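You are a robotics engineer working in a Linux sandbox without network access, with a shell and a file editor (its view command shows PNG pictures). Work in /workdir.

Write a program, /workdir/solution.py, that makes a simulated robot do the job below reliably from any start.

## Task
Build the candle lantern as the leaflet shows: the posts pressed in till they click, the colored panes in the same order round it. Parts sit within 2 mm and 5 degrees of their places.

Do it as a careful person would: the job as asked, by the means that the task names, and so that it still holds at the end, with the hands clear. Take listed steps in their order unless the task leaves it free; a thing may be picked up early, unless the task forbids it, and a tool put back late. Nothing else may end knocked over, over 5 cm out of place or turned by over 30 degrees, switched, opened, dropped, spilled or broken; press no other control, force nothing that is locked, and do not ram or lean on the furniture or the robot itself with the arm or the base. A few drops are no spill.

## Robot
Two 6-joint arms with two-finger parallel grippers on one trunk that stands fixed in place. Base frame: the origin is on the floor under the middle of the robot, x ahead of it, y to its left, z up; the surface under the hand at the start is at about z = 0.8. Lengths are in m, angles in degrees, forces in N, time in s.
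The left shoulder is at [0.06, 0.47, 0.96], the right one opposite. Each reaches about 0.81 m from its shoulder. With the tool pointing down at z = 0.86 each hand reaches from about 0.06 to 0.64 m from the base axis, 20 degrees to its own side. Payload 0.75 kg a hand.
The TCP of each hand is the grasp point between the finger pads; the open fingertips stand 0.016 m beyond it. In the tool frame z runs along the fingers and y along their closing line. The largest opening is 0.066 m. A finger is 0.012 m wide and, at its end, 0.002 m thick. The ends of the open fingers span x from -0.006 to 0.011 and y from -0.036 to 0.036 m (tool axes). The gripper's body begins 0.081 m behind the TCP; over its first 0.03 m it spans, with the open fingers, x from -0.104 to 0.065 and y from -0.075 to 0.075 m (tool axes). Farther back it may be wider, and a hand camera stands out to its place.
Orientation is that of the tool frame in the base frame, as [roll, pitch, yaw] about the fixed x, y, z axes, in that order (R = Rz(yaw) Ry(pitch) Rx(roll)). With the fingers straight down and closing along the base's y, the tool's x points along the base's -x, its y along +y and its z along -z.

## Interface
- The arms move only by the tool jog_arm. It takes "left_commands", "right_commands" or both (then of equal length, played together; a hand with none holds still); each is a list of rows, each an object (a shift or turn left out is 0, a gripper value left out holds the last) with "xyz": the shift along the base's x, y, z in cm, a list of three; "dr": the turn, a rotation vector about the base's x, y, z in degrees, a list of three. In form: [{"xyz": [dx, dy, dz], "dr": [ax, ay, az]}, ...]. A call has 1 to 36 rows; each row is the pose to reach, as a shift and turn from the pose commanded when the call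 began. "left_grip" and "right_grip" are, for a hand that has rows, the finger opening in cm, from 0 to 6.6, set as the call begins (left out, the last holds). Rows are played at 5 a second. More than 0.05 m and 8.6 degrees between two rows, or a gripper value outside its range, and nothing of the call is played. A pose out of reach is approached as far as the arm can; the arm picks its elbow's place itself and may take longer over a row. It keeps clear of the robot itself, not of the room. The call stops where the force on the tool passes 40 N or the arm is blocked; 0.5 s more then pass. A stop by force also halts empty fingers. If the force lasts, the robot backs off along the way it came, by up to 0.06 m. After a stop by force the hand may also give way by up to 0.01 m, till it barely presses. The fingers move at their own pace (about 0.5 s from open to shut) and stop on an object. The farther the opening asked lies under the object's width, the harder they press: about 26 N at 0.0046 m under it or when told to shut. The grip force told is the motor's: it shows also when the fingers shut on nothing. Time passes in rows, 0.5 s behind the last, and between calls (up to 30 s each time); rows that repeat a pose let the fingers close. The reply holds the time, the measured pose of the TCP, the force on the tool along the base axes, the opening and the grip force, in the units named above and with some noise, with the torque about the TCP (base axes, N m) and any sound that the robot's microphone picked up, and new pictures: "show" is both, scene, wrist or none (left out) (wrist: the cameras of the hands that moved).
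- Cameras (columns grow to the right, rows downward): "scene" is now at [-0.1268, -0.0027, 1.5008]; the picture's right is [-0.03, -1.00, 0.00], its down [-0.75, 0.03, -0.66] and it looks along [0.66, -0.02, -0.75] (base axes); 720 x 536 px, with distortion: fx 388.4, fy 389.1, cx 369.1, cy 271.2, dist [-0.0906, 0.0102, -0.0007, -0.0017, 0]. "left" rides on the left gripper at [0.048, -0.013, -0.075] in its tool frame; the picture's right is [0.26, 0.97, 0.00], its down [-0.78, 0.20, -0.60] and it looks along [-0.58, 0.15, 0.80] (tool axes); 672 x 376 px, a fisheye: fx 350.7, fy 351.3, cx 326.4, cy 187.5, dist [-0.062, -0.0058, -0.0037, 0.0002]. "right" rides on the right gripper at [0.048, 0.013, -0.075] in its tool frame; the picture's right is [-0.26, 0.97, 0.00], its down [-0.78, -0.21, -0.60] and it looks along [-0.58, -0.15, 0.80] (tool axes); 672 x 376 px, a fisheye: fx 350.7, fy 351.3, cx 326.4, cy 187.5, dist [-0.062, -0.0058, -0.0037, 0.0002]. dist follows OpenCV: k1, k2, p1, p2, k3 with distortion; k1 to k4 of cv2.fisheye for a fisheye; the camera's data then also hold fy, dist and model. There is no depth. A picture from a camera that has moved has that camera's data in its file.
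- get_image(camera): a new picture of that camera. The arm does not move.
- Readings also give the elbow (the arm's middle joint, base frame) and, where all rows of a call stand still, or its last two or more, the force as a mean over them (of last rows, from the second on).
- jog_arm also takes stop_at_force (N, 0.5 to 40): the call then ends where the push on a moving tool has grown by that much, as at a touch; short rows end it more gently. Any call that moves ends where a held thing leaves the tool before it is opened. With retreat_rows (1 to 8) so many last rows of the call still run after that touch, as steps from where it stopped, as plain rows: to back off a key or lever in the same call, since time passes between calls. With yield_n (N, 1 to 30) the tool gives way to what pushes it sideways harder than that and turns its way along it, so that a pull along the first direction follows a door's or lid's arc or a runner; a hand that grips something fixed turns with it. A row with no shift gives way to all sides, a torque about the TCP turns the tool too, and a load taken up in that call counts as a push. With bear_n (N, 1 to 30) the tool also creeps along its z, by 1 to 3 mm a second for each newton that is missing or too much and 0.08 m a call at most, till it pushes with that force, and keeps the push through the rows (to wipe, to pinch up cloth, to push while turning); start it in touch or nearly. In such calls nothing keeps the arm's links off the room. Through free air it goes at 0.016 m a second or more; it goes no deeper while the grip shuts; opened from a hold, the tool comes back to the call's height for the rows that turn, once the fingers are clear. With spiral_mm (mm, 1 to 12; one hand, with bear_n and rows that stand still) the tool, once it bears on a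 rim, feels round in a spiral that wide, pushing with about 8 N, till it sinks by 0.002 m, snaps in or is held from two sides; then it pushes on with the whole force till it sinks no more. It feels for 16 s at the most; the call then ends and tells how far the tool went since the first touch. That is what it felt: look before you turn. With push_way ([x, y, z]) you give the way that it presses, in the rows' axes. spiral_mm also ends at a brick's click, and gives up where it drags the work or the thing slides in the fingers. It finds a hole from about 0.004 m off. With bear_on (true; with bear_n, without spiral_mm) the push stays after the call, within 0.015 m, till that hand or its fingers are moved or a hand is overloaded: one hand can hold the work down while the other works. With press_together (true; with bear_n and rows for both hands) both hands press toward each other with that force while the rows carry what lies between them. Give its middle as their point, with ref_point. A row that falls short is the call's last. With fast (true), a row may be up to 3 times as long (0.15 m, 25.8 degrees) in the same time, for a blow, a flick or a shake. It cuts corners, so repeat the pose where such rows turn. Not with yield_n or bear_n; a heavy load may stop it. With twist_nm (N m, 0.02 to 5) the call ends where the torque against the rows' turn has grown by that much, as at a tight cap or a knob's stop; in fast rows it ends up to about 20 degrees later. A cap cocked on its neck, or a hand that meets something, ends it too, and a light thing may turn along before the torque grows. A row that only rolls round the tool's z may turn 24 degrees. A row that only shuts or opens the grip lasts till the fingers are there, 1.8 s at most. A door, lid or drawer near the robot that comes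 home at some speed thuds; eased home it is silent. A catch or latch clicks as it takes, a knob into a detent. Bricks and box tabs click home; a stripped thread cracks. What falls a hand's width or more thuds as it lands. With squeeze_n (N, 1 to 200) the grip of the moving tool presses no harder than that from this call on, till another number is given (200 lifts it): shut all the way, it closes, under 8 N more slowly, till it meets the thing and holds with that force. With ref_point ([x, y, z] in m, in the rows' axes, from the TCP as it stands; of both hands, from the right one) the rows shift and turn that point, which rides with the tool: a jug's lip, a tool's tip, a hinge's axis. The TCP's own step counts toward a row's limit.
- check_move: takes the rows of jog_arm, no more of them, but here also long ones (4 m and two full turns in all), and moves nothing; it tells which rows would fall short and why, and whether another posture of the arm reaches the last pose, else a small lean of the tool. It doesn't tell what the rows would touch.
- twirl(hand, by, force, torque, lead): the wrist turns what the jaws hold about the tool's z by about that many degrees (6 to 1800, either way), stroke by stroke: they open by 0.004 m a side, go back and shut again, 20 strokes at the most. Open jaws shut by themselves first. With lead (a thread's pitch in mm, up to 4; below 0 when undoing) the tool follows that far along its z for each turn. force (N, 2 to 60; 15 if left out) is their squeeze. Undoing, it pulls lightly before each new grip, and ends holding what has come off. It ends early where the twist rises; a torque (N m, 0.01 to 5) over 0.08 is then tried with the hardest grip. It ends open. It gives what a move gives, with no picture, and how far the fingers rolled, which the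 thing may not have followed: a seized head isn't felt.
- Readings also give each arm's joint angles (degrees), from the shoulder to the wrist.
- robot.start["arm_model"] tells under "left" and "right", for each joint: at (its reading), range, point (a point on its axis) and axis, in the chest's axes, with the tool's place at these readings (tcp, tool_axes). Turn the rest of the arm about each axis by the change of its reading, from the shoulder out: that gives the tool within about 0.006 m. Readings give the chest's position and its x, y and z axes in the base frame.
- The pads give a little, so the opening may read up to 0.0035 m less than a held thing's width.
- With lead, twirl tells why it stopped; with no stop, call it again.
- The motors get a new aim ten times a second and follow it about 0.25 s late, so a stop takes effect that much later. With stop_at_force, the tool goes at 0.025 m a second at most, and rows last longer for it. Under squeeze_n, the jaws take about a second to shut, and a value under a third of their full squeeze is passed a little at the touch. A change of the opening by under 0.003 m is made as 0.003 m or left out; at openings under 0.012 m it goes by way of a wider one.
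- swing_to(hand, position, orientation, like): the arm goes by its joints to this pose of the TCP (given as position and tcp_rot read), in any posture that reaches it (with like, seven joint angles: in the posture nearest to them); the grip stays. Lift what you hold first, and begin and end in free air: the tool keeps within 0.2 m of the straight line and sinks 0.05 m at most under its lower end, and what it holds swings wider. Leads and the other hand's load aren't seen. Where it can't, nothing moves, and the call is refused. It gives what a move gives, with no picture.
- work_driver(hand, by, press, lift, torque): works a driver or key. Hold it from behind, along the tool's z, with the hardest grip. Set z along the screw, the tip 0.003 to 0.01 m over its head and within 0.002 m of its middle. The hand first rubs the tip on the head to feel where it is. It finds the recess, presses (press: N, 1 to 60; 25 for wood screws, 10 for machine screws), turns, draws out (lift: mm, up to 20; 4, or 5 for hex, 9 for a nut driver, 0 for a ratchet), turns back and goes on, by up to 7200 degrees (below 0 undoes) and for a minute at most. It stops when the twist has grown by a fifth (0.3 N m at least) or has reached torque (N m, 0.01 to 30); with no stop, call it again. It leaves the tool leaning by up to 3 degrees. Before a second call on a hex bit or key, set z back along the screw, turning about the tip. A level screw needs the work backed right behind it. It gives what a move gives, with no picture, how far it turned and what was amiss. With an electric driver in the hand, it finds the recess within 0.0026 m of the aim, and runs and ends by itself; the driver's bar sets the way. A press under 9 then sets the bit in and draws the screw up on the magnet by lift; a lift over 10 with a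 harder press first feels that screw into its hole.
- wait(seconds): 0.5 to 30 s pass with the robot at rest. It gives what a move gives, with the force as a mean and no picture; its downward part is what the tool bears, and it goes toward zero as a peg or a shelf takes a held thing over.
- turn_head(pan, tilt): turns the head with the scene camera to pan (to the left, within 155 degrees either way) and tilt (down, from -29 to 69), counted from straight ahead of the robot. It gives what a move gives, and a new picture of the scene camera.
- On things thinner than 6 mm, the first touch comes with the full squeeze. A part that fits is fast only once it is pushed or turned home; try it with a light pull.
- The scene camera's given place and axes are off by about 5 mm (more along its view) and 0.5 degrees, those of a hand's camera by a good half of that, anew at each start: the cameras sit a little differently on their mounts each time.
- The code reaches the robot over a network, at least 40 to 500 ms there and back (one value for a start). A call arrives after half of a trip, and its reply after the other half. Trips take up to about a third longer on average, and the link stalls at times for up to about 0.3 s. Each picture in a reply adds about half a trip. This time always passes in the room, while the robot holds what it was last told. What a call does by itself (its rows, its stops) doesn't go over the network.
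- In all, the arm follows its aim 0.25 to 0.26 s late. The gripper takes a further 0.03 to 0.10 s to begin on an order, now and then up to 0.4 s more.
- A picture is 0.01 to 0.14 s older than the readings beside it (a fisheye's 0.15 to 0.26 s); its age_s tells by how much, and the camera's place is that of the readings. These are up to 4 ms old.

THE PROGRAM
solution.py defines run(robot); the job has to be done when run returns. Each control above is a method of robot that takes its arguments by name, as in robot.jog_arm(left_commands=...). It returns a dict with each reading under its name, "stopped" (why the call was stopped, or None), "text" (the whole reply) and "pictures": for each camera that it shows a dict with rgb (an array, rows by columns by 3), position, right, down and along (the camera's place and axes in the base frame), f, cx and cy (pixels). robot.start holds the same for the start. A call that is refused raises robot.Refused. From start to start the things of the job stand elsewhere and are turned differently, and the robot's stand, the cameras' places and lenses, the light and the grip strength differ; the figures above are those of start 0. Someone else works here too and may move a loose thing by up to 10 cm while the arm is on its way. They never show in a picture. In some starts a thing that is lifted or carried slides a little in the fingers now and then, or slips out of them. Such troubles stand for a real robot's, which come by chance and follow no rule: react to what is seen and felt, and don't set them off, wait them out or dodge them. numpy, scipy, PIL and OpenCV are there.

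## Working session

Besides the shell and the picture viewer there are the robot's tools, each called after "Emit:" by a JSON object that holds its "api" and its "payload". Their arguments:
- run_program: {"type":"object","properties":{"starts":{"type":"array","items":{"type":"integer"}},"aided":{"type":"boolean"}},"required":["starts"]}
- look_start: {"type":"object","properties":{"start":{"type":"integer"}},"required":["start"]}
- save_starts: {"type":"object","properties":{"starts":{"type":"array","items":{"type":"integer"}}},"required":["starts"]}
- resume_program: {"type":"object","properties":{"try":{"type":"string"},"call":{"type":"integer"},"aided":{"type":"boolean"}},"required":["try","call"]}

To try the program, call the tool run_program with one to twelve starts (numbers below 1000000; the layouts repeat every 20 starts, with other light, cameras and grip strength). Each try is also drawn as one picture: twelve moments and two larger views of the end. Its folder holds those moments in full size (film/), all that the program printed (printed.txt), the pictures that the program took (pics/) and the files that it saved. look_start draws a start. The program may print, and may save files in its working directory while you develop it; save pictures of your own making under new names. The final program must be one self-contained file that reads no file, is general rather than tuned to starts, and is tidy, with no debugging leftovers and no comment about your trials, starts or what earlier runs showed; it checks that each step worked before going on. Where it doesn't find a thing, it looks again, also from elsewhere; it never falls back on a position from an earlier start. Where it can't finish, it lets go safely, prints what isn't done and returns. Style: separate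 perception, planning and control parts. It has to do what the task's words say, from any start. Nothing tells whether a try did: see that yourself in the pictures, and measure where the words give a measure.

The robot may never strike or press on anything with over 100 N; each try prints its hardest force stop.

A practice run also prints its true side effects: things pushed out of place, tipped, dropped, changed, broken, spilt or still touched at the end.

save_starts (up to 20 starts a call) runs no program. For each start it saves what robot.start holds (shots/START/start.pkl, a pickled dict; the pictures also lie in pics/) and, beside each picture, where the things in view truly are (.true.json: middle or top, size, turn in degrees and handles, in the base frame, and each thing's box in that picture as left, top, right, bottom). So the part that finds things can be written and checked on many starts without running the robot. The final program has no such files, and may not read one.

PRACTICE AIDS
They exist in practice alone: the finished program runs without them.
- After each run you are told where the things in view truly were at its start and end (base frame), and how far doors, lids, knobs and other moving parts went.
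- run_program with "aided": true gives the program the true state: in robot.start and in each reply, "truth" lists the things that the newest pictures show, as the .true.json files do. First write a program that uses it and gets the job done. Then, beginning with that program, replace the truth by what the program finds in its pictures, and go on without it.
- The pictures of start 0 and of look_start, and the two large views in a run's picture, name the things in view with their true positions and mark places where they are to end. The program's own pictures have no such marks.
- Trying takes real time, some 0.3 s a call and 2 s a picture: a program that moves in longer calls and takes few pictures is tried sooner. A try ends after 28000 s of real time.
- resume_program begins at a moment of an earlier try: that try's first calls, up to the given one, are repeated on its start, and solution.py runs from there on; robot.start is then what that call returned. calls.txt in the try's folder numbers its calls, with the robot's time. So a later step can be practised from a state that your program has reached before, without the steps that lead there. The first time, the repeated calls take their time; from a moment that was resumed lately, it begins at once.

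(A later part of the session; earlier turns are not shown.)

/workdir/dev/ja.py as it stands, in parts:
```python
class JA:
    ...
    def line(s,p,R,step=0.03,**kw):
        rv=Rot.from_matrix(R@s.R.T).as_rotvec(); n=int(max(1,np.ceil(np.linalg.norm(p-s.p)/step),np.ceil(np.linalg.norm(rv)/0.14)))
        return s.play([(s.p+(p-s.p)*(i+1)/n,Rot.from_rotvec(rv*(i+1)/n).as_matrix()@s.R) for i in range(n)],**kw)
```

View /workdir/tmp/a.png

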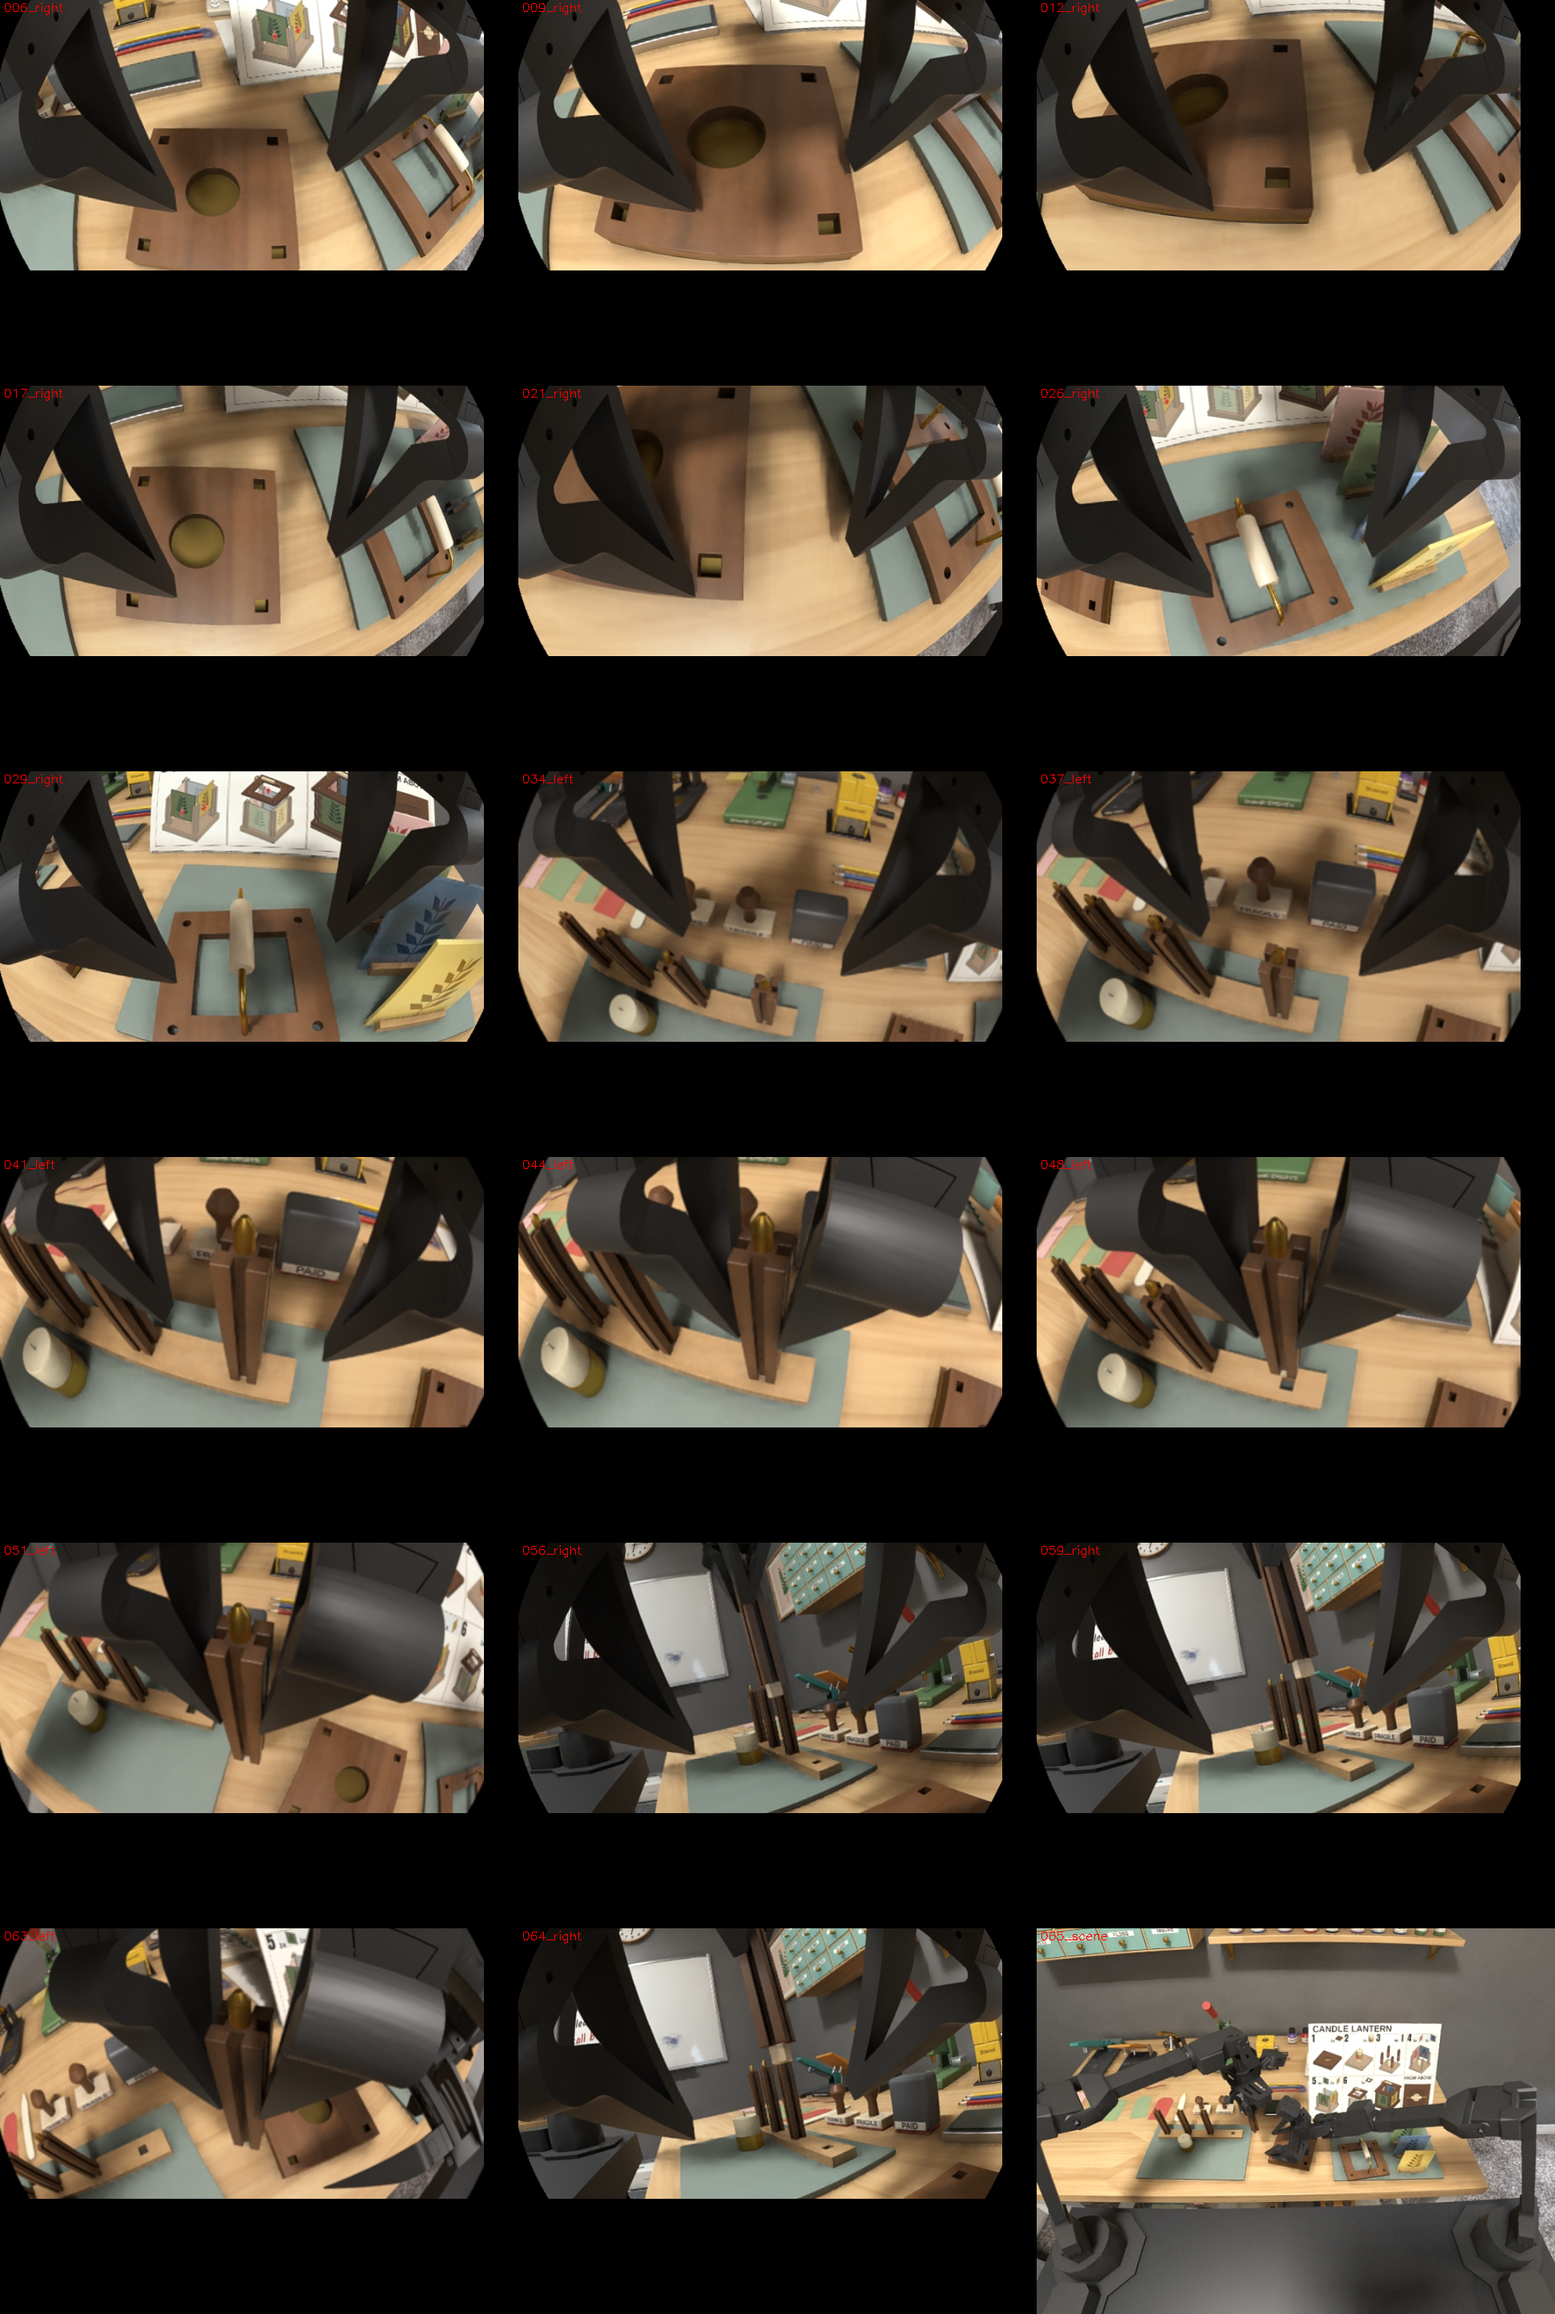

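```bash
cd /workdir; python3 -c "
import pickle
log=pickle.load(open('runs/006_start0/log.pkl','rb'))
for i,(n,kw,o) in enumerate(log):
    ex={k:v for k,v in o.items() if not k.startswith(('left_','right_','chest','head','time_s','text','pictures','truth','stopped','arm_model')) and 'joints allow' not in k}
    if ex or o['stopped']: print(i,n,o['stopped'],ex, o['text'].split('\n')[-1])
"
cat > dev/crop.py <<'EOF'
import sys, cv2, numpy as np
# usage: crop.py out cols size  file:x,y,half ... (coords in the raw picture; hand pictures are shown turned 180)
out,cols,size=sys.argv[1],int(sys.argv[2]),int(sys.argv[3])
ims=[]
for a in sys.argv[4:]:
    f,c=a.split(':'); x,y,h=map(int,c.split(','))
    im=cv2.imread(f); im=cv2.copyMakeBorder(im,h,h,h,h,0)[y:y+2*h,x:x+2*h]
    if 'scene' not in f: im=im[::-1,::-1]
    im=(255*(im/255.)**0.7).astype(np.uint8)
    im=cv2.resize(im,(size,size),interpolation=cv2.INTER_CUBIC); cv2.putText(im,f.split('/')[-1][:-4],(4,14),0,0.5,(0,0,255),1); ims.append(im)
while len(ims)%cols: ims.append(ims[0]*0)
cv2.imwrite(out,np.vstack([np.hstack(ims[i:i+cols]) for i in range(0,len(ims),cols)]))
EOF
P=runs/006_start0/pics; python3 dev/crop.py tmp/a.png 3 520 $P/059_right.png:305,205,40 $P/064_right.png:310,205,40 $P/021_right.png:405,125,40 $P/012_right.png:338,128,45 $P/041_left.png:335,255,60 $P/029_right.png:232,30,30
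```

```text
5 get_image None {'taken': ''} taken
8 get_image None {'taken': ''} taken
11 get_image None {'taken': ''} taken
13 jog_arm None {'right hand out of reach, approached as far as the arm can': 'row 4 (row 4: the arm is stretched; short by 0.015 m and 8.0 degrees)'} head pan, tilt: [-1.9, 49.0]
15 get_image None {'taken': ''} taken
18 get_image None {'taken': ''} taken
22 get_image None {'taken': ''} taken
25 get_image None {'taken': ''} taken
29 get_image None {'taken': ''} taken
32 get_image None {'taken': ''} taken
35 get_image None {'taken': ''} taken
38 get_image None {'taken': ''} taken
41 get_image None {'taken': ''} taken
44 get_image None {'taken': ''} taken
48 get_image None {'taken': ''} taken
51 get_image None {'taken': ''} taken
54 get_image None {'taken': ''} taken
55 get_image None {'taken': ''} taken
56 get_image None {'taken': ''} taken
```

View /workdir/tmp/a.png

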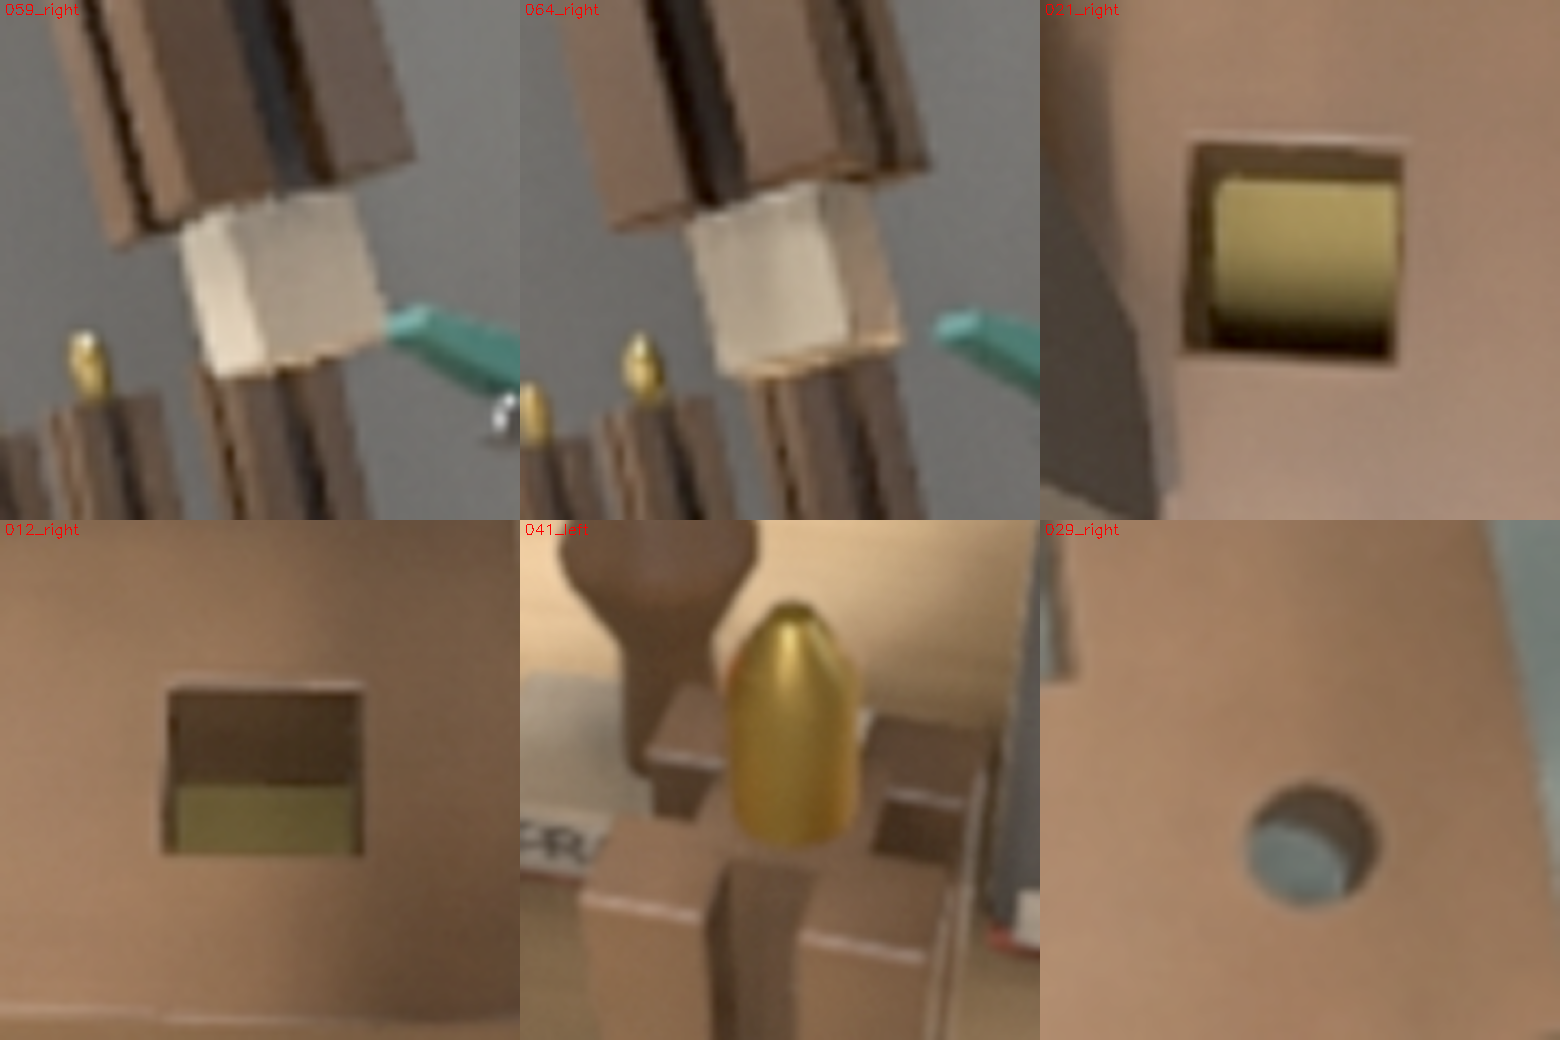

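```bash
cd /workdir; cat > dev/v0.py <<'EOF'
import numpy as np, cv2, json, pickle
from scipy.spatial.transform import Rotation as Rot
from scipy.optimize import least_squares
def pose(R=np.eye(3),p=(0,0,0)):
    T=np.eye(4); T[:3,:3]=R; T[:3,3]=p; return T
def app(T,P): return np.asarray(P)@T[:3,:3].T+T[:3,3]
def inv(T): return pose(T[:3,:3].T,-T[:3,:3].T@T[:3,3])
def rot(v): return Rot.from_rotvec(v).as_matrix()
def rz(a): return rot([0,0,np.radians(a)])
def tw(x): return pose(rot(x[3:6]),x[:3])
class View:
    def __init__(s,p):
        s.rgb=p['rgb']; s.f=np.array([p['f'],p['fy']]); s.c=np.array([p['cx'],p['cy']]); s.k=np.array(p['dist']); s.fish=p['model']=='fisheye'
        s.T=pose(Rot.from_matrix(np.array([p['right'],p['down'],p['along']]).T).as_matrix(),p['position'])
        s.img=s.rgb.astype(np.float32)
    def proj(s,P):
        P=np.asarray(P,float); x,y,z=P[...,0],P[...,1],P[...,2]
        if s.fish:
            r=np.hypot(x,y)+1e-12; t=np.minimum(np.arctan2(r,z),1.35); t2=t*t; k=s.k
            d=t*(1+t2*(k[0]+t2*(k[1]+t2*(k[2]+t2*k[3]))))/r
            return np.stack([x*d,y*d],-1)*s.f+s.c
        x=x/z;y=y/z;r2=x*x+y*y;k=s.k;d=1+r2*(k[0]+r2*(k[1]+r2*k[4]))
        return np.stack([x*d+2*k[2]*x*y+k[3]*(r2+2*x*x),y*d+k[2]*(r2+2*y*y)+2*k[3]*x*y],-1)*s.f+s.c
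    def ray(s,uv):
        uv=np.asarray(uv,float).reshape(-1,1,2); K=np.array([[s.f[0],0,s.c[0]],[0,s.f[1],s.c[1]],[0,0,1]])
        n=(cv2.fisheye.undistortPoints(uv,K,s.k) if s.fish else cv2.undistortPoints(uv,K,s.k)).reshape(-1,2)
        d=np.c_[n,np.ones(len(n))]; return d/np.linalg.norm(d,axis=1)[:,None]
    def sample(s,uv):
        uv=uv.astype(np.float32); return cv2.remap(s.img,uv[...,0],uv[...,1],cv2.INTER_CUBIC)
def load(path):
    p=json.load(open(path+'.json')); p['rgb']=cv2.imread(path+'.png')[:,:,::-1].copy(); return View(p)
def rectify(v,Tco,half,res,z=0,c=(0,0)):
    g=np.arange(-half,half+1e-9,res); X,Y=np.meshgrid(g+c[0],-g+c[1])
    return np.clip(v.sample(v.proj(app(Tco,np.stack([X,Y,X*0+z],-1)))),0,255).astype(np.uint8)
def draw(v,pts,scale=2,gamma=0.75):
    im=cv2.resize((255*(v.rgb[:,:,::-1]/255.)**gamma).astype(np.uint8),None,fx=scale,fy=scale,interpolation=cv2.INTER_CUBIC)
    for uv,col in pts:
        for u in np.asarray(uv).reshape(-1,2):
            if np.all(np.abs(u)<5000): cv2.circle(im,tuple(np.round(((u+0.5)*scale-0.5)*16).astype(int)),14,col,-1,cv2.LINE_AA,4)
    return im
def seg(a,b,step=0.002,m=0.0008):
    a=np.array(a,float);b=np.array(b,float);L=np.linalg.norm(b-a);t=(b-a)/L;n=max(2,int((L-2*m)/step)+1)
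    return a+np.linspace(m,L-m,n)[:,None]*t,np.tile(t,(n,1))
def circ(c,r,n=60):
    a=np.linspace(0,2*np.pi,n,endpoint=False); return np.array(c)+r*np.c_[np.cos(a),np.sin(a),0*a],np.c_[-np.sin(a),np.cos(a),0*a]
def sq(c,h,step=0.002,hy=None):
    hy=hy or h; k=[np.array(c)+[a*h,b*hy,0] for a,b in((1,1),(-1,1),(-1,-1),(1,-1))]; return [seg(k[i],k[(i+1)%4],step) for i in range(4)]
def cat(L): return np.vstack([l[0] for l in L]),np.vstack([l[1] for l in L])
def search(v,P,Tn,rng):
    uv=v.proj(P); t=v.proj(P+1e-4*Tn)-uv; t/=np.linalg.norm(t,axis=1)[:,None]+1e-12; n=np.c_[-t[:,1],t[:,0]]
    s=np.arange(-rng-1,rng+1.01,0.25)
    prof=sum(v.sample(uv[:,None]+s[None,:,None]*n[:,None]+o*t[:,None]) for o in(-1,0,1))/3
    g=np.linalg.norm(prof[:,4:]-prof[:,:-4],axis=2); s=s[2:-2]
    pk=(g>=np.roll(g,1,1))&(g>=np.roll(g,-1,1)); pk[:,[0,-1]]=False
    k=np.argmax(np.sqrt(g)*pk*np.exp(-0.5*(s/(rng*0.7))**2),1); i=np.arange(len(k)); k=np.clip(k,1,len(s)-2)
    a,b,c=g[i,k-1],g[i,k],g[i,k+1]; off=np.clip(0.5*(a-c)/(a-2*b+c-1e-9),-1,1)*0.25
    ok=(uv[:,0]>3)&(uv[:,0]<v.rgb.shape[1]-4)&(uv[:,1]>3)&(uv[:,1]<v.rgb.shape[0]-4)&pk[i,k]
    return uv+(s[k]+off)[:,None]*n,n,np.where(ok,np.clip(b/15,0,1),0)
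def fit(v,model,x0,rngs=(12,8,5,3,2,2),prior=None):
    x=np.array(x0,float)
    for r in rngs:
        P,Tn,vis=model(x); m,n,w=search(v,P,Tn,r); w=w*vis
        def res(y):
            e=w*np.sum((v.proj(model(y)[0])-m)*n,1)
            return e if prior is None else np.r_[e,(y-x0)/prior]
        o=least_squares(res,x,loss='cauchy',f_scale=max(0.3,r/6),x_scale=1e-3); x=o.x
    e=res(x)[:len(w)]
    return x,np.median(np.abs(e[w>0.9])),m[w>0.5]
EOF
cat > dev/m1.py <<'EOF'
import sys; sys.path.insert(0,'dev')
from v0 import *
W=pose(rz(165),[0.378,0.016,0.818])
outs=[]
for f in ['006_right','009_right','012_right','017_right','021_right']:
    v=load('runs/006_start0/pics/'+f); T0=inv(v.T)@W
    dark=cv2.dilate((v.rgb.max(2)<60).astype(np.uint8),np.ones((1,1)))
    L=sq([0,0,0],0.062)+[circ([0,0,0],0.0215)]
    for a in(1,-1):
        for b in(1,-1): L+=sq([a*0.049,b*0.049,0],0.0047)
    P,Tn=cat(L)
    outs.append(draw(v,[(v.proj(app(T0,P)),(0,255,0))],1)[::-1,::-1])
v=load('runs/002_start0/pics/017_left');outs.append(draw(v,[(v.proj(app(inv(v.T)@W,P)),(0,255,0))],1)[::-1,::-1])
cv2.imwrite('tmp/a.png',np.vstack([np.hstack(outs[i:i+2]) for i in (0,2,4)]))
EOF
python3 dev/m1.py
```

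```text
(no output)
```

View /workdir/tmp/a.png

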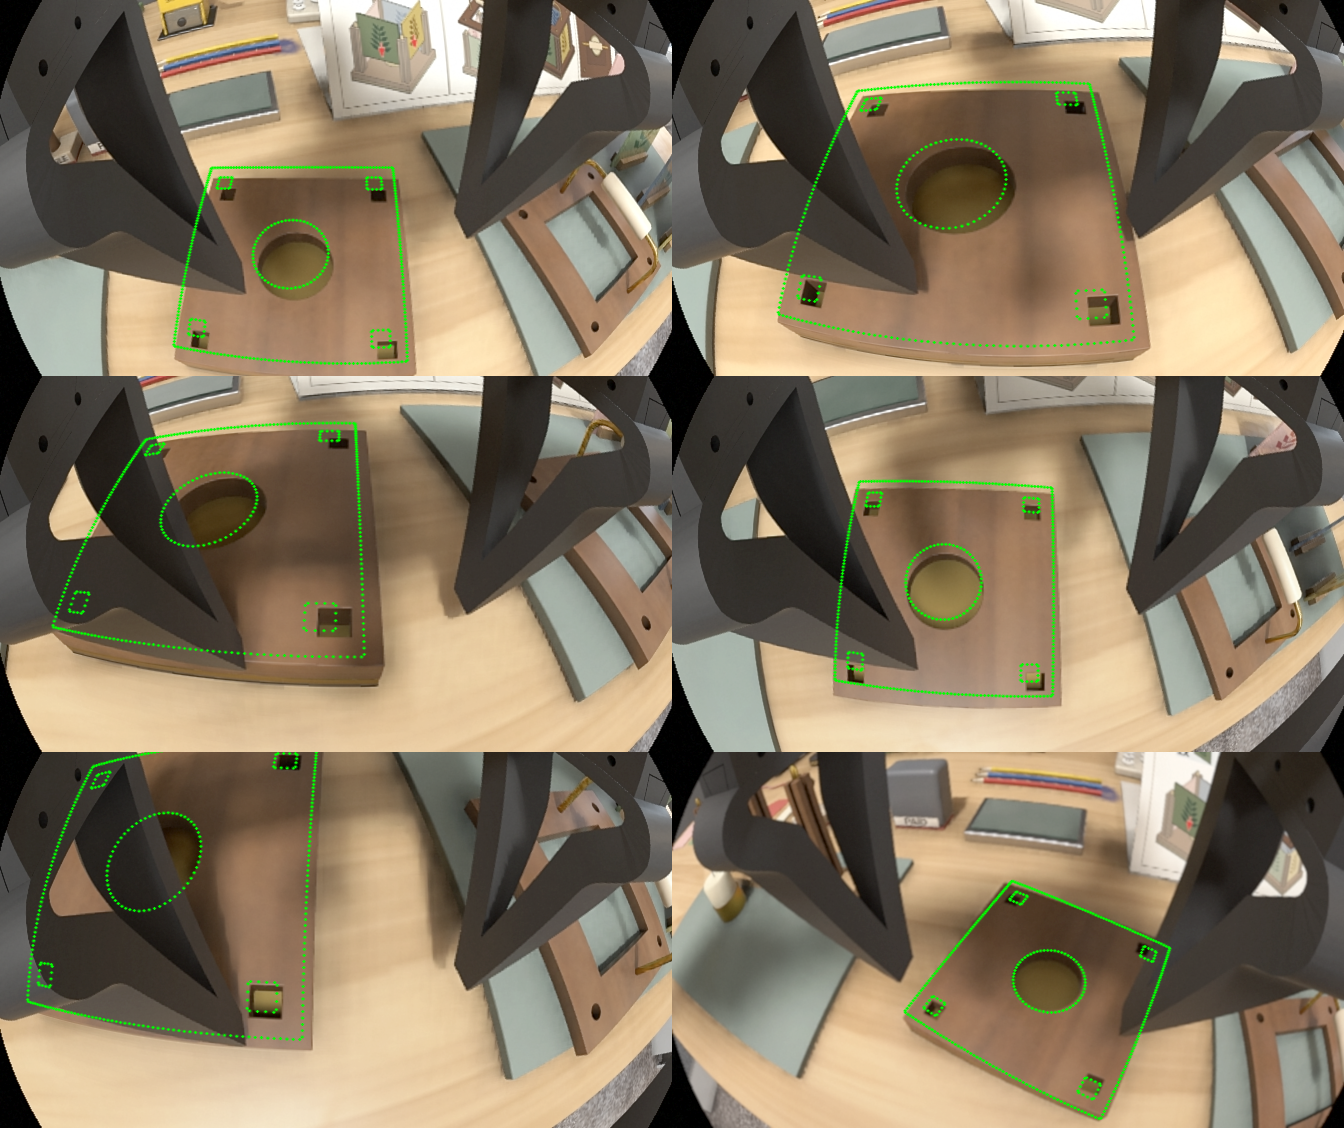

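```bash
cd /workdir; cat > dev/m1.py <<'EOF'
import sys; sys.path.insert(0,'dev')
from v0 import *
np.set_printoptions(precision=2,suppress=True,linewidth=200)
W=pose(rz(165),[0.378,0.016,0.818])
outs=[];rect=[]
for f,sh in [('006_start0/pics/006_right',(-4,-11)),('006_start0/pics/009_right',(-9,-7)),('006_start0/pics/012_right',(-12,-6)),('006_start0/pics/017_right',(-3,-9)),('002_start0/pics/019_left',(0,0)),('002_start0/pics/017_left',(0,0))]:
    v=load('runs/'+f); T0=pose(rot([-sh[1]/350,sh[0]/350,0]))@inv(v.T)@W
    I=v.img; fm=((I.max(2)-I.min(2))<0.22*I.max(2))&(I.max(2)<110); fm=cv2.morphologyEx(fm.astype(np.uint8),cv2.MORPH_OPEN,np.ones((9,9))); fm=cv2.dilate(fm,np.ones((9,9)))
    def geo(g):
        L=sq([0,0,0],0.062)+[circ([0,0,0],g[2])]
        for a in(1,-1):
            for b in(1,-1): L+=[(P*g[1]/0.0047+[a*g[0],b*g[0],0],T) for P,T in sq([0,0,0],0.0047,0.001)]
        return cat(L)
    def model(x):
        P,Tn=geo(x[6:]); T=T0@tw(x); P=app(T,P); uv=np.clip(v.proj(P).round().astype(int),0,[671,375])
        return P,Tn@T[:3,:3].T,fm[uv[:,1],uv[:,0]]==0
    x,e,m=fit(v,model,[0]*6+[0.049,0.0047,0.0215],prior=np.array([1]*6+[.002,.001,.002]),rngs=(8,5,4,3,2,2))
    T=T0@tw(x); Tc=W@inv(T)
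    print(f,x[6:]*1000,'res',round(e,3),'cam err mm',(Tc[:3,3]-v.T[:3,3])*1000,'deg',Rot.from_matrix(Tc[:3,:3]@v.T[:3,:3].T).as_rotvec(degrees=True))
    outs.append(draw(v,[(v.proj(model(x)[0]),(0,255,0))],1)[::-1,::-1])
cv2.imwrite('tmp/a.png',np.vstack([np.hstack(outs[i:i+2]) for i in (0,2,4)]))
EOF
python3 dev/m1.py
```

```text
006_start0/pics/006_right [47.97  4.84 20.85] res 0.153 cam err mm [ 1.75  5.48 -4.72] deg [-1.29 -2.32 -0.19]
006_start0/pics/009_right [48.18  4.88 20.84] res 0.171 cam err mm [ 0.88  4.8  -4.28] deg [-1.12 -2.24  0.22]
006_start0/pics/012_right [48.23  4.86 20.8 ] res 0.189 cam err mm [ 1.82  5.72 -4.77] deg [-1.06 -2.2   0.07]
006_start0/pics/017_right [48.02  4.8  20.91] res 0.203 cam err mm [ 0.25  8.24 -7.63] deg [-2.16 -2.06 -1.31]
002_start0/pics/019_left [48.18  4.72 20.79] res 0.138 cam err mm [-1.97 -0.42 -0.17] deg [ 0.5  -0.9  -2.79]
002_start0/pics/017_left [48.08  4.73 20.77] res 0.144 cam err mm [-1.12  1.95 -2.86] deg [ 0.65 -0.59 -2.73]
```

```bash
cd /workdir; cat >> dev/v0.py <<'EOF'
def hidden(P,eye,boxes,eps=0.0002):
    D=eye-P; D=np.where(np.abs(D)<1e-9,1e-9,D); out=np.zeros(len(P),bool)
    for lo,hi in boxes:
        a=(np.array(lo)+eps-P)/D; b=(np.array(hi)-eps-P)/D
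        t0=np.minimum(a,b).max(1); t1=np.maximum(a,b).min(1)
        out|=(t1>np.maximum(t0,0))&(t0<1)
    return out
def segn(a,b,n,m=0.12):
    a=np.array(a,float);b=np.array(b,float);t=(b-a)/np.linalg.norm(b-a)
    return a+np.linspace(m,1-m,n)[:,None]*(b-a),np.tile(t,(n,1))
def boxedges(lo,hi,nz,nxy,zs=(0,1)):
    L=[];B=np.array([lo,hi],float)
    for i in(0,1):
        for j in(0,1):
            L.append(segn([B[i,0],B[j,1],lo[2]],[B[i,0],B[j,1],hi[2]],nz,0.5/nz))
            if j in zs:
                L.append(segn([lo[0],B[i,1],B[j,2]],[hi[0],B[i,1],B[j,2]],nxy,0.2)); L.append(segn([B[i,0],lo[1],B[j,2]],[B[i,0],hi[1],B[j,2]],nxy,0.2))
    return L
def fmask(v):
    I=v.img; fm=((I.max(2)-I.min(2))<0.22*I.max(2))&(I.max(2)<60); fm=cv2.morphologyEx(fm.astype(np.uint8),cv2.MORPH_OPEN,np.ones((9,9))); return cv2.dilate(fm,np.ones((7,7)))
EOF
cat > dev/m2.py <<'EOF'
import sys; sys.path.insert(0,'dev')
from v0 import *
np.set_printoptions(precision=2,suppress=True,linewidth=200)
outs=[]
def geo(g):
    gw,H,t,Lt,hw=g; L=[];B=[]
    for a in(1,-1):
        for b in(1,-1):
            lo=[min(a*gw,a*hw),min(b*gw,b*hw),0];hi=[max(a*gw,a*hw),max(b*gw,b*hw),H];B.append((lo,hi));L+=boxedges(lo,hi,25,4)
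    B.append(([-.004,-.004,0],[.004,.004,H])); B.append(([-t,-t,-Lt],[t,t,0])); L+=boxedges(*B[-1],8,8,zs=(0,))
    return cat(L)+(B,)
def pnp(v,P,uv,T0):
    o=least_squares(lambda x:(v.proj(app(T0@tw(x),P))-uv).ravel(),np.zeros(6),x_scale=1e-3); return T0@tw(o.x)
for f,W,ref,px in [('059_right',pose(rz(-2),[0.3605,0.1199,0.92]),[0,0,-0.005],(305-0.3*0,205-(285-260)/6.5)),('064_right',pose(rz(-47),[0.36,0.118,0.9215]),[0,0,-0.005],(310-(795-780)/6.5,205-(280-260)/6.5)),('041_left',pose(rz(-2),[0.434,0.205,0.82]),[0,0,0.1],(335-(790-780)/4.33,255-(825-780)/4.33)),('051_left',pose(rz(-2),[0.3605,0.1199,0.92]),[0,0,0.1],(337,243))]:
    v=load('runs/006_start0/pics/'+f); T0=inv(v.T)@W
    p=app(T0,ref); d=v.ray(px)[0]; T0=pose(rot(np.cross(p/np.linalg.norm(p),d)))@T0
    fm=fmask(v)
    def model(x):
        P,Tn,B=geo(list(x[6:])+[0.008]); T=T0@tw(x); vis=~hidden(P,inv(T)[:3,3],B); 
        if 'right' in f: vis&=P[:,2]<0.05
        P=app(T,P); uv=np.clip(v.proj(P).round().astype(int),0,[671,375])
        return P,Tn@T[:3,:3].T,(fm[uv[:,1],uv[:,0]]==0)&vis
    x,e,m=fit(v,model,[0]*6+[0.0021,0.1,0.0045,0.01],prior=np.array([.005]*3+[.05]*3+[.002,.005,.001,.002]),rngs=(6,5,4,3,2,2,2))
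    T=T0@tw(x)
    print(f,x[6:]*1000,'res',round(e,3),x[:3]*1000,np.degrees(x[3:6]))
    P,_,vis=model(x); u=v.proj(app(T,ref)); im=draw(v,[(v.proj(P[vis]),(0,255,0))],5); im=cv2.copyMakeBorder(im,400,400,400,400,0)
    outs.append(im[int(u[1]*5):int(u[1]*5)+800,int(u[0]*5)+200:int(u[0]*5)+600][::-1,::-1])
cv2.imwrite('tmp/a.png',np.hstack(outs))
EOF
python3 dev/m2.py
```

```text
059_right [  2.04 100.     4.53  10.57] res 0.27 [2.4  2.57 0.07] [ 2.58 -2.9   3.89]
064_right [  2.11 100.01   4.5   10.65] res 0.263 [ 0.27 -0.15 -0.12] [ 1.16 -0.4   3.03]
041_left [  2.08 100.51   6.25   6.03] res 0.273 [ 0.1  -3.28  0.13] [-1.74  0.15  1.48]
051_left [ 1.96 93.    3.65  9.87] res 0.497 [-1.77 -1.48  8.82] [-0.56  0.27  2.01]
```

View /workdir/tmp/a.png

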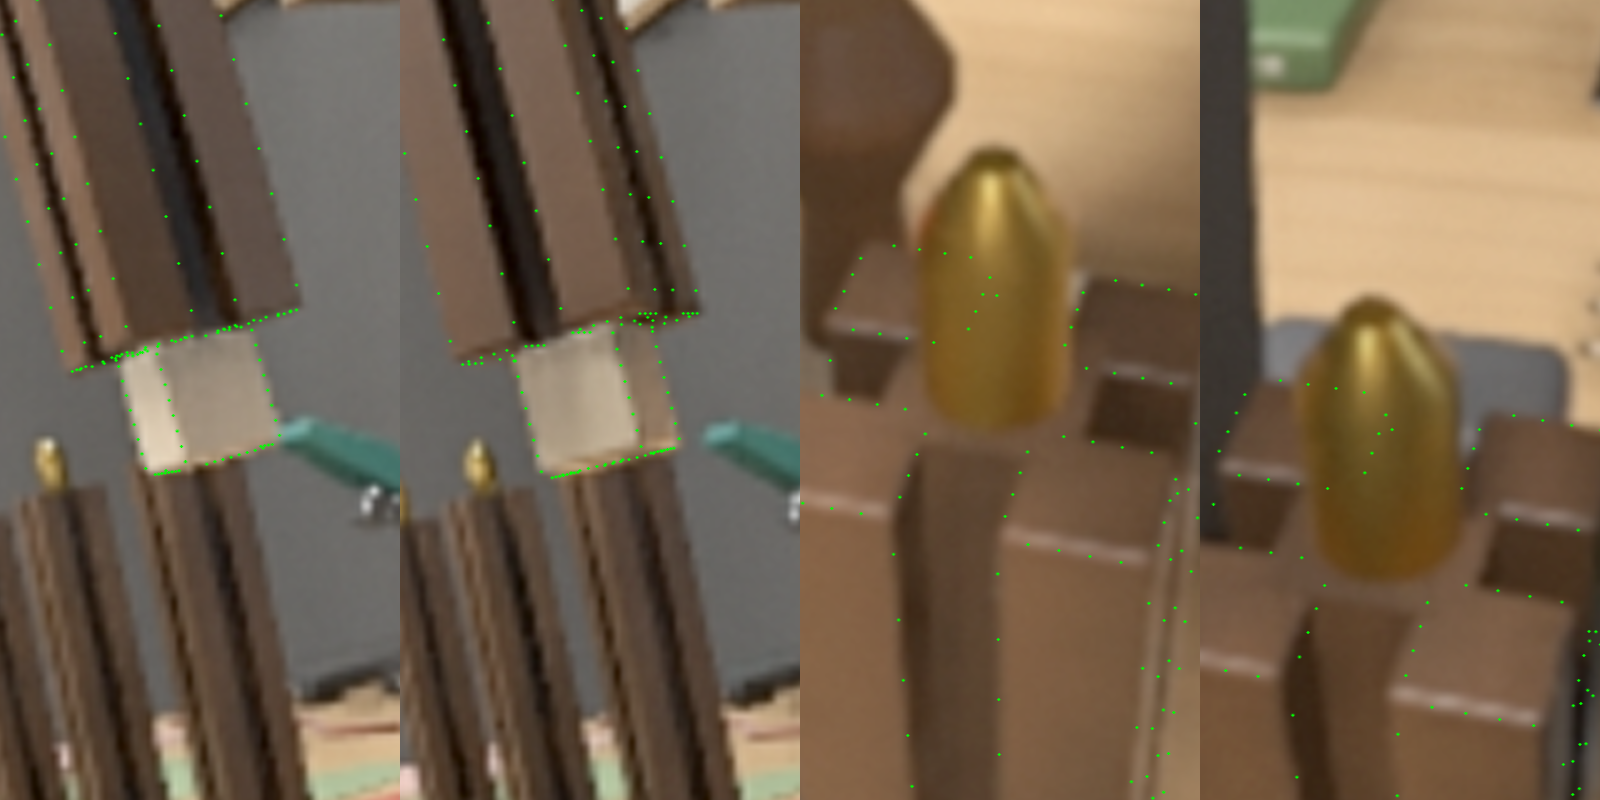

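```bash
cd /workdir; cat >> dev/m2.py <<'EOF'
    if f=='041_left': r1=rectify(v,T,0.012,0.00004,z=x[7])
cv2.imwrite('tmp/r1.png',(255*(r1[:,:,::-1]/255.)**0.7).astype(np.uint8))
EOF
python3 dev/m2.py >/dev/null
cat > dev/m3.py <<'EOF'
import sys; sys.path.insert(0,'dev')
from v0 import *
np.set_printoptions(precision=2,suppress=True,linewidth=200)
W=pose(rz(-172),[0.332,-0.189,0.816])
outs=[];TT=[];VV=[]
for f,sh in [('006_start0/pics/026_right',(-3,-9)),('006_start0/pics/029_right',(-3,-9)),('002_start0/pics/008_right',(-3,-9))]:
    v=load('runs/'+f); T0=pose(rot([-sh[1]/350,sh[0]/350,0]))@inv(v.T)@W; fm=fmask(v)
    def geo(g):
        th,hi,r=g; L=[];B=[([-.062,-.062,-th],[-hi,.062,0]),([hi,-.062,-th],[.062,.062,0]),([-.062,-.062,-th],[.062,-hi,0]),([-.062,hi,-th],[.062,.062,0])]
        L=boxedges([-.062,-.062,-th],[.062,.062,0],3,40)+boxedges([-hi,-hi,-th],[hi,hi,0],3,30)
        for a in(1,-1):
            for b in(1,-1): L.append(circ([a*.048,b*.048,0],r,24))
        return cat(L)+(B,)
    def model(x):
        P,Tn,B=geo(x[6:]); T=T0@tw(x); vis=~hidden(P,inv(T)[:3,3],B); P=app(T,P); uv=np.clip(v.proj(P).round().astype(int),0,[671,375])
        return P,Tn@T[:3,:3].T,(fm[uv[:,1],uv[:,0]]==0)&vis
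    x,e,m=fit(v,model,[0]*6+[0.008,0.036,0.0038],prior=np.array([1]*6+[.002,.002,.001]),rngs=(10,8,5,4,3,2,2))
    T=T0@tw(x); Tc=W@inv(T); TT.append(T); VV.append(v)
    print(f,x[6:]*1000,'res',round(e,3),'cam err mm',(Tc[:3,3]-v.T[:3,3])*1000,'deg',Rot.from_matrix(Tc[:3,:3]@v.T[:3,:3].T).as_rotvec(degrees=True))
    P,_,vis=model(x)
    H=cat([circ([0,0,0],0.007,30)]); H=np.vstack([H[0][:,[2,0,1]]+[s*0.025,0,0.042] for s in(1,-1)])
    outs.append(draw(v,[(v.proj(P[vis]),(0,255,0)),(v.proj(app(T,H)),(0,0,255))],1.6)[::-1,::-1][:,200:801])
r1=cv2.imread('tmp/r1.png')
for k in range(-12,13,2): cv2.line(r1,(300+k*25,0),(300+k*25,8),(0,255,0)); cv2.line(r1,(0,300+k*25),(8,300+k*25),(0,255,0))
cv2.rectangle(r1,(200,200),(400,400),(0,255,0));
outs.append(cv2.resize(r1,outs[0].shape[1::-1]))
cv2.imwrite('tmp/a.png',np.vstack([np.hstack(outs[i:i+2]) for i in (0,2)]))
EOF
python3 dev/m3.py
```

```text
006_start0/pics/026_right [ 0.   33.65  3.8 ] res 0.199 cam err mm [ 0.13  7.74 -7.05] deg [-3.15 -2.63  0.96]
006_start0/pics/029_right [ 7.51 36.01  3.76] res 0.174 cam err mm [ 3.02  3.47 -3.51] deg [-1.   -1.96  1.3 ]
002_start0/pics/008_right [ 0.   35.84  3.8 ] res 0.182 cam err mm [3.83 7.49 3.96] deg [-3.06 -0.08  0.33]  File "/workdir/dev/m2.py", line 29
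    if f=='041_left': r1=rectify(v,T,0.012,0.00004,z=x[7])
IndentationError: unexpected indent
[ WARN:0@2.756] global loadsave.cpp:275 findDecoder imread_('tmp/r1.png'): can't open/read file: check file path/integrity
Traceback (most recent call last):
  File "/workdir/dev/m3.py", line 26, in <module>
    outs.append(cv2.resize(r1,outs[0].shape[1::-1]))
                ~~~~~~~~~~^^^^^^^^^^^^^^^^^^^^^^^^^
cv2.error: OpenCV(4.12.0) /io/opencv/modules/imgproc/src/resize.cpp:4208: error: (-215:Assertion failed) !ssize.empty() in function 'resize'
```

View /workdir/tmp/a.png

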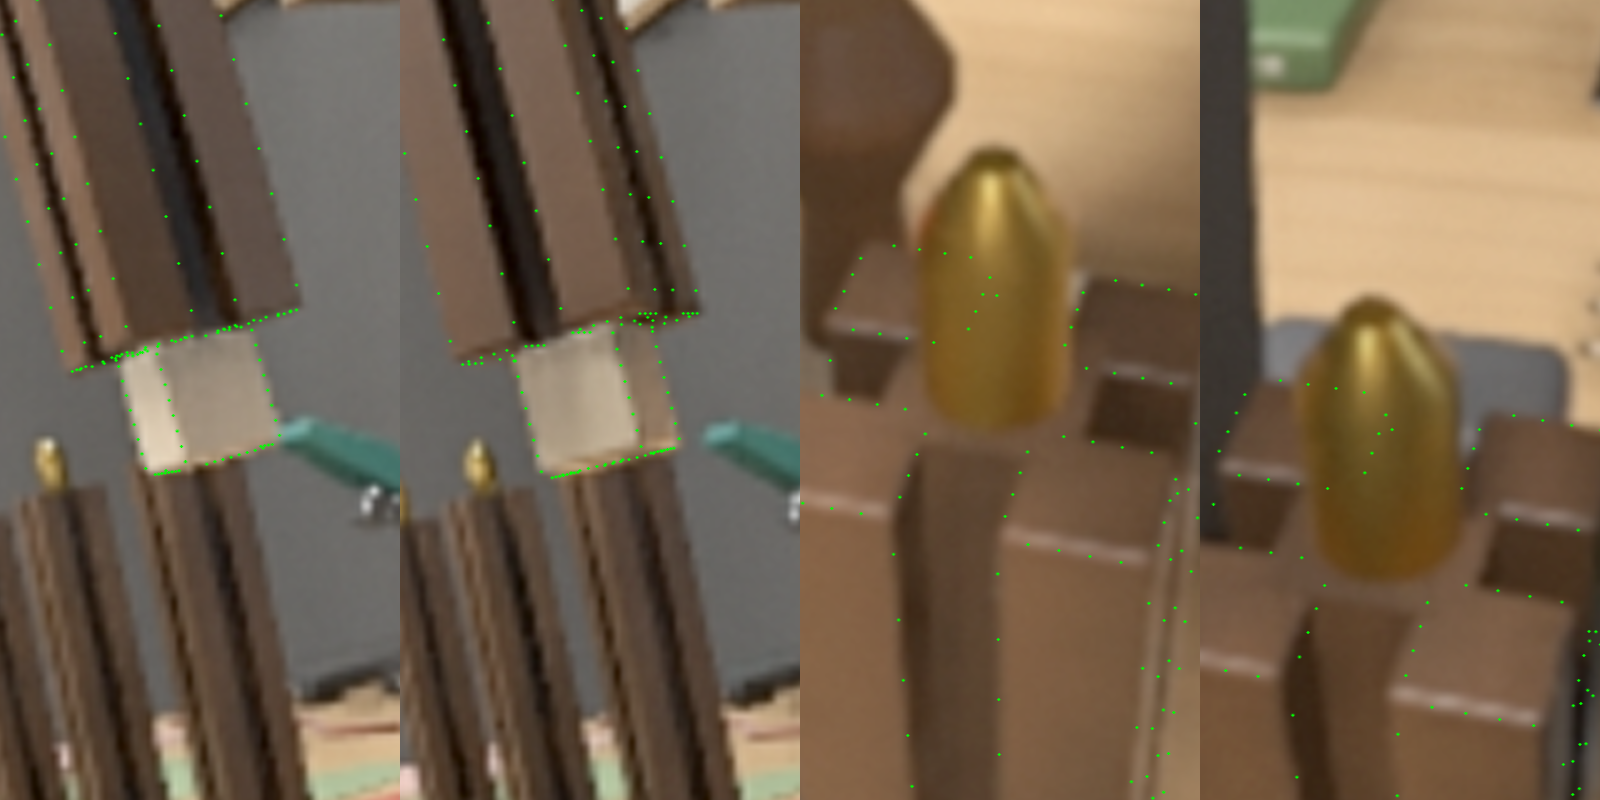

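```bash
cd /workdir; python3 - <<'EOF'
s=open('dev/m2.py').read()
s=s.replace("cv2.imwrite('tmp/a.png',np.hstack(outs))\n","")
open('dev/m2.py','w').write(s)
s=open('dev/m3.py').read()
s=s.replace("[1]*6+[.002,.002,.001]","[1]*6+[.00001,.00001,.001]").replace("(10,8,5,4,3,2,2)","(8,6,5,4,3,2,2)")
open('dev/m3.py','w').write(s)
EOF
python3 dev/m2.py >/dev/null; python3 dev/m3.py
```

```text
006_start0/pics/026_right [ 8.   36.    3.74] res 0.168 cam err mm [ 2.33  2.61 -6.07] deg [-1.82 -2.04  0.91]
006_start0/pics/029_right [ 8.   36.    3.76] res 0.185 cam err mm [ 3.04  3.34 -3.56] deg [-0.95 -1.96  1.3 ]
002_start0/pics/008_right [ 8.   36.    5.59] res 0.258 cam err mm [-1.3   2.49  2.05] deg [-1.68 -1.89  0.84]
```

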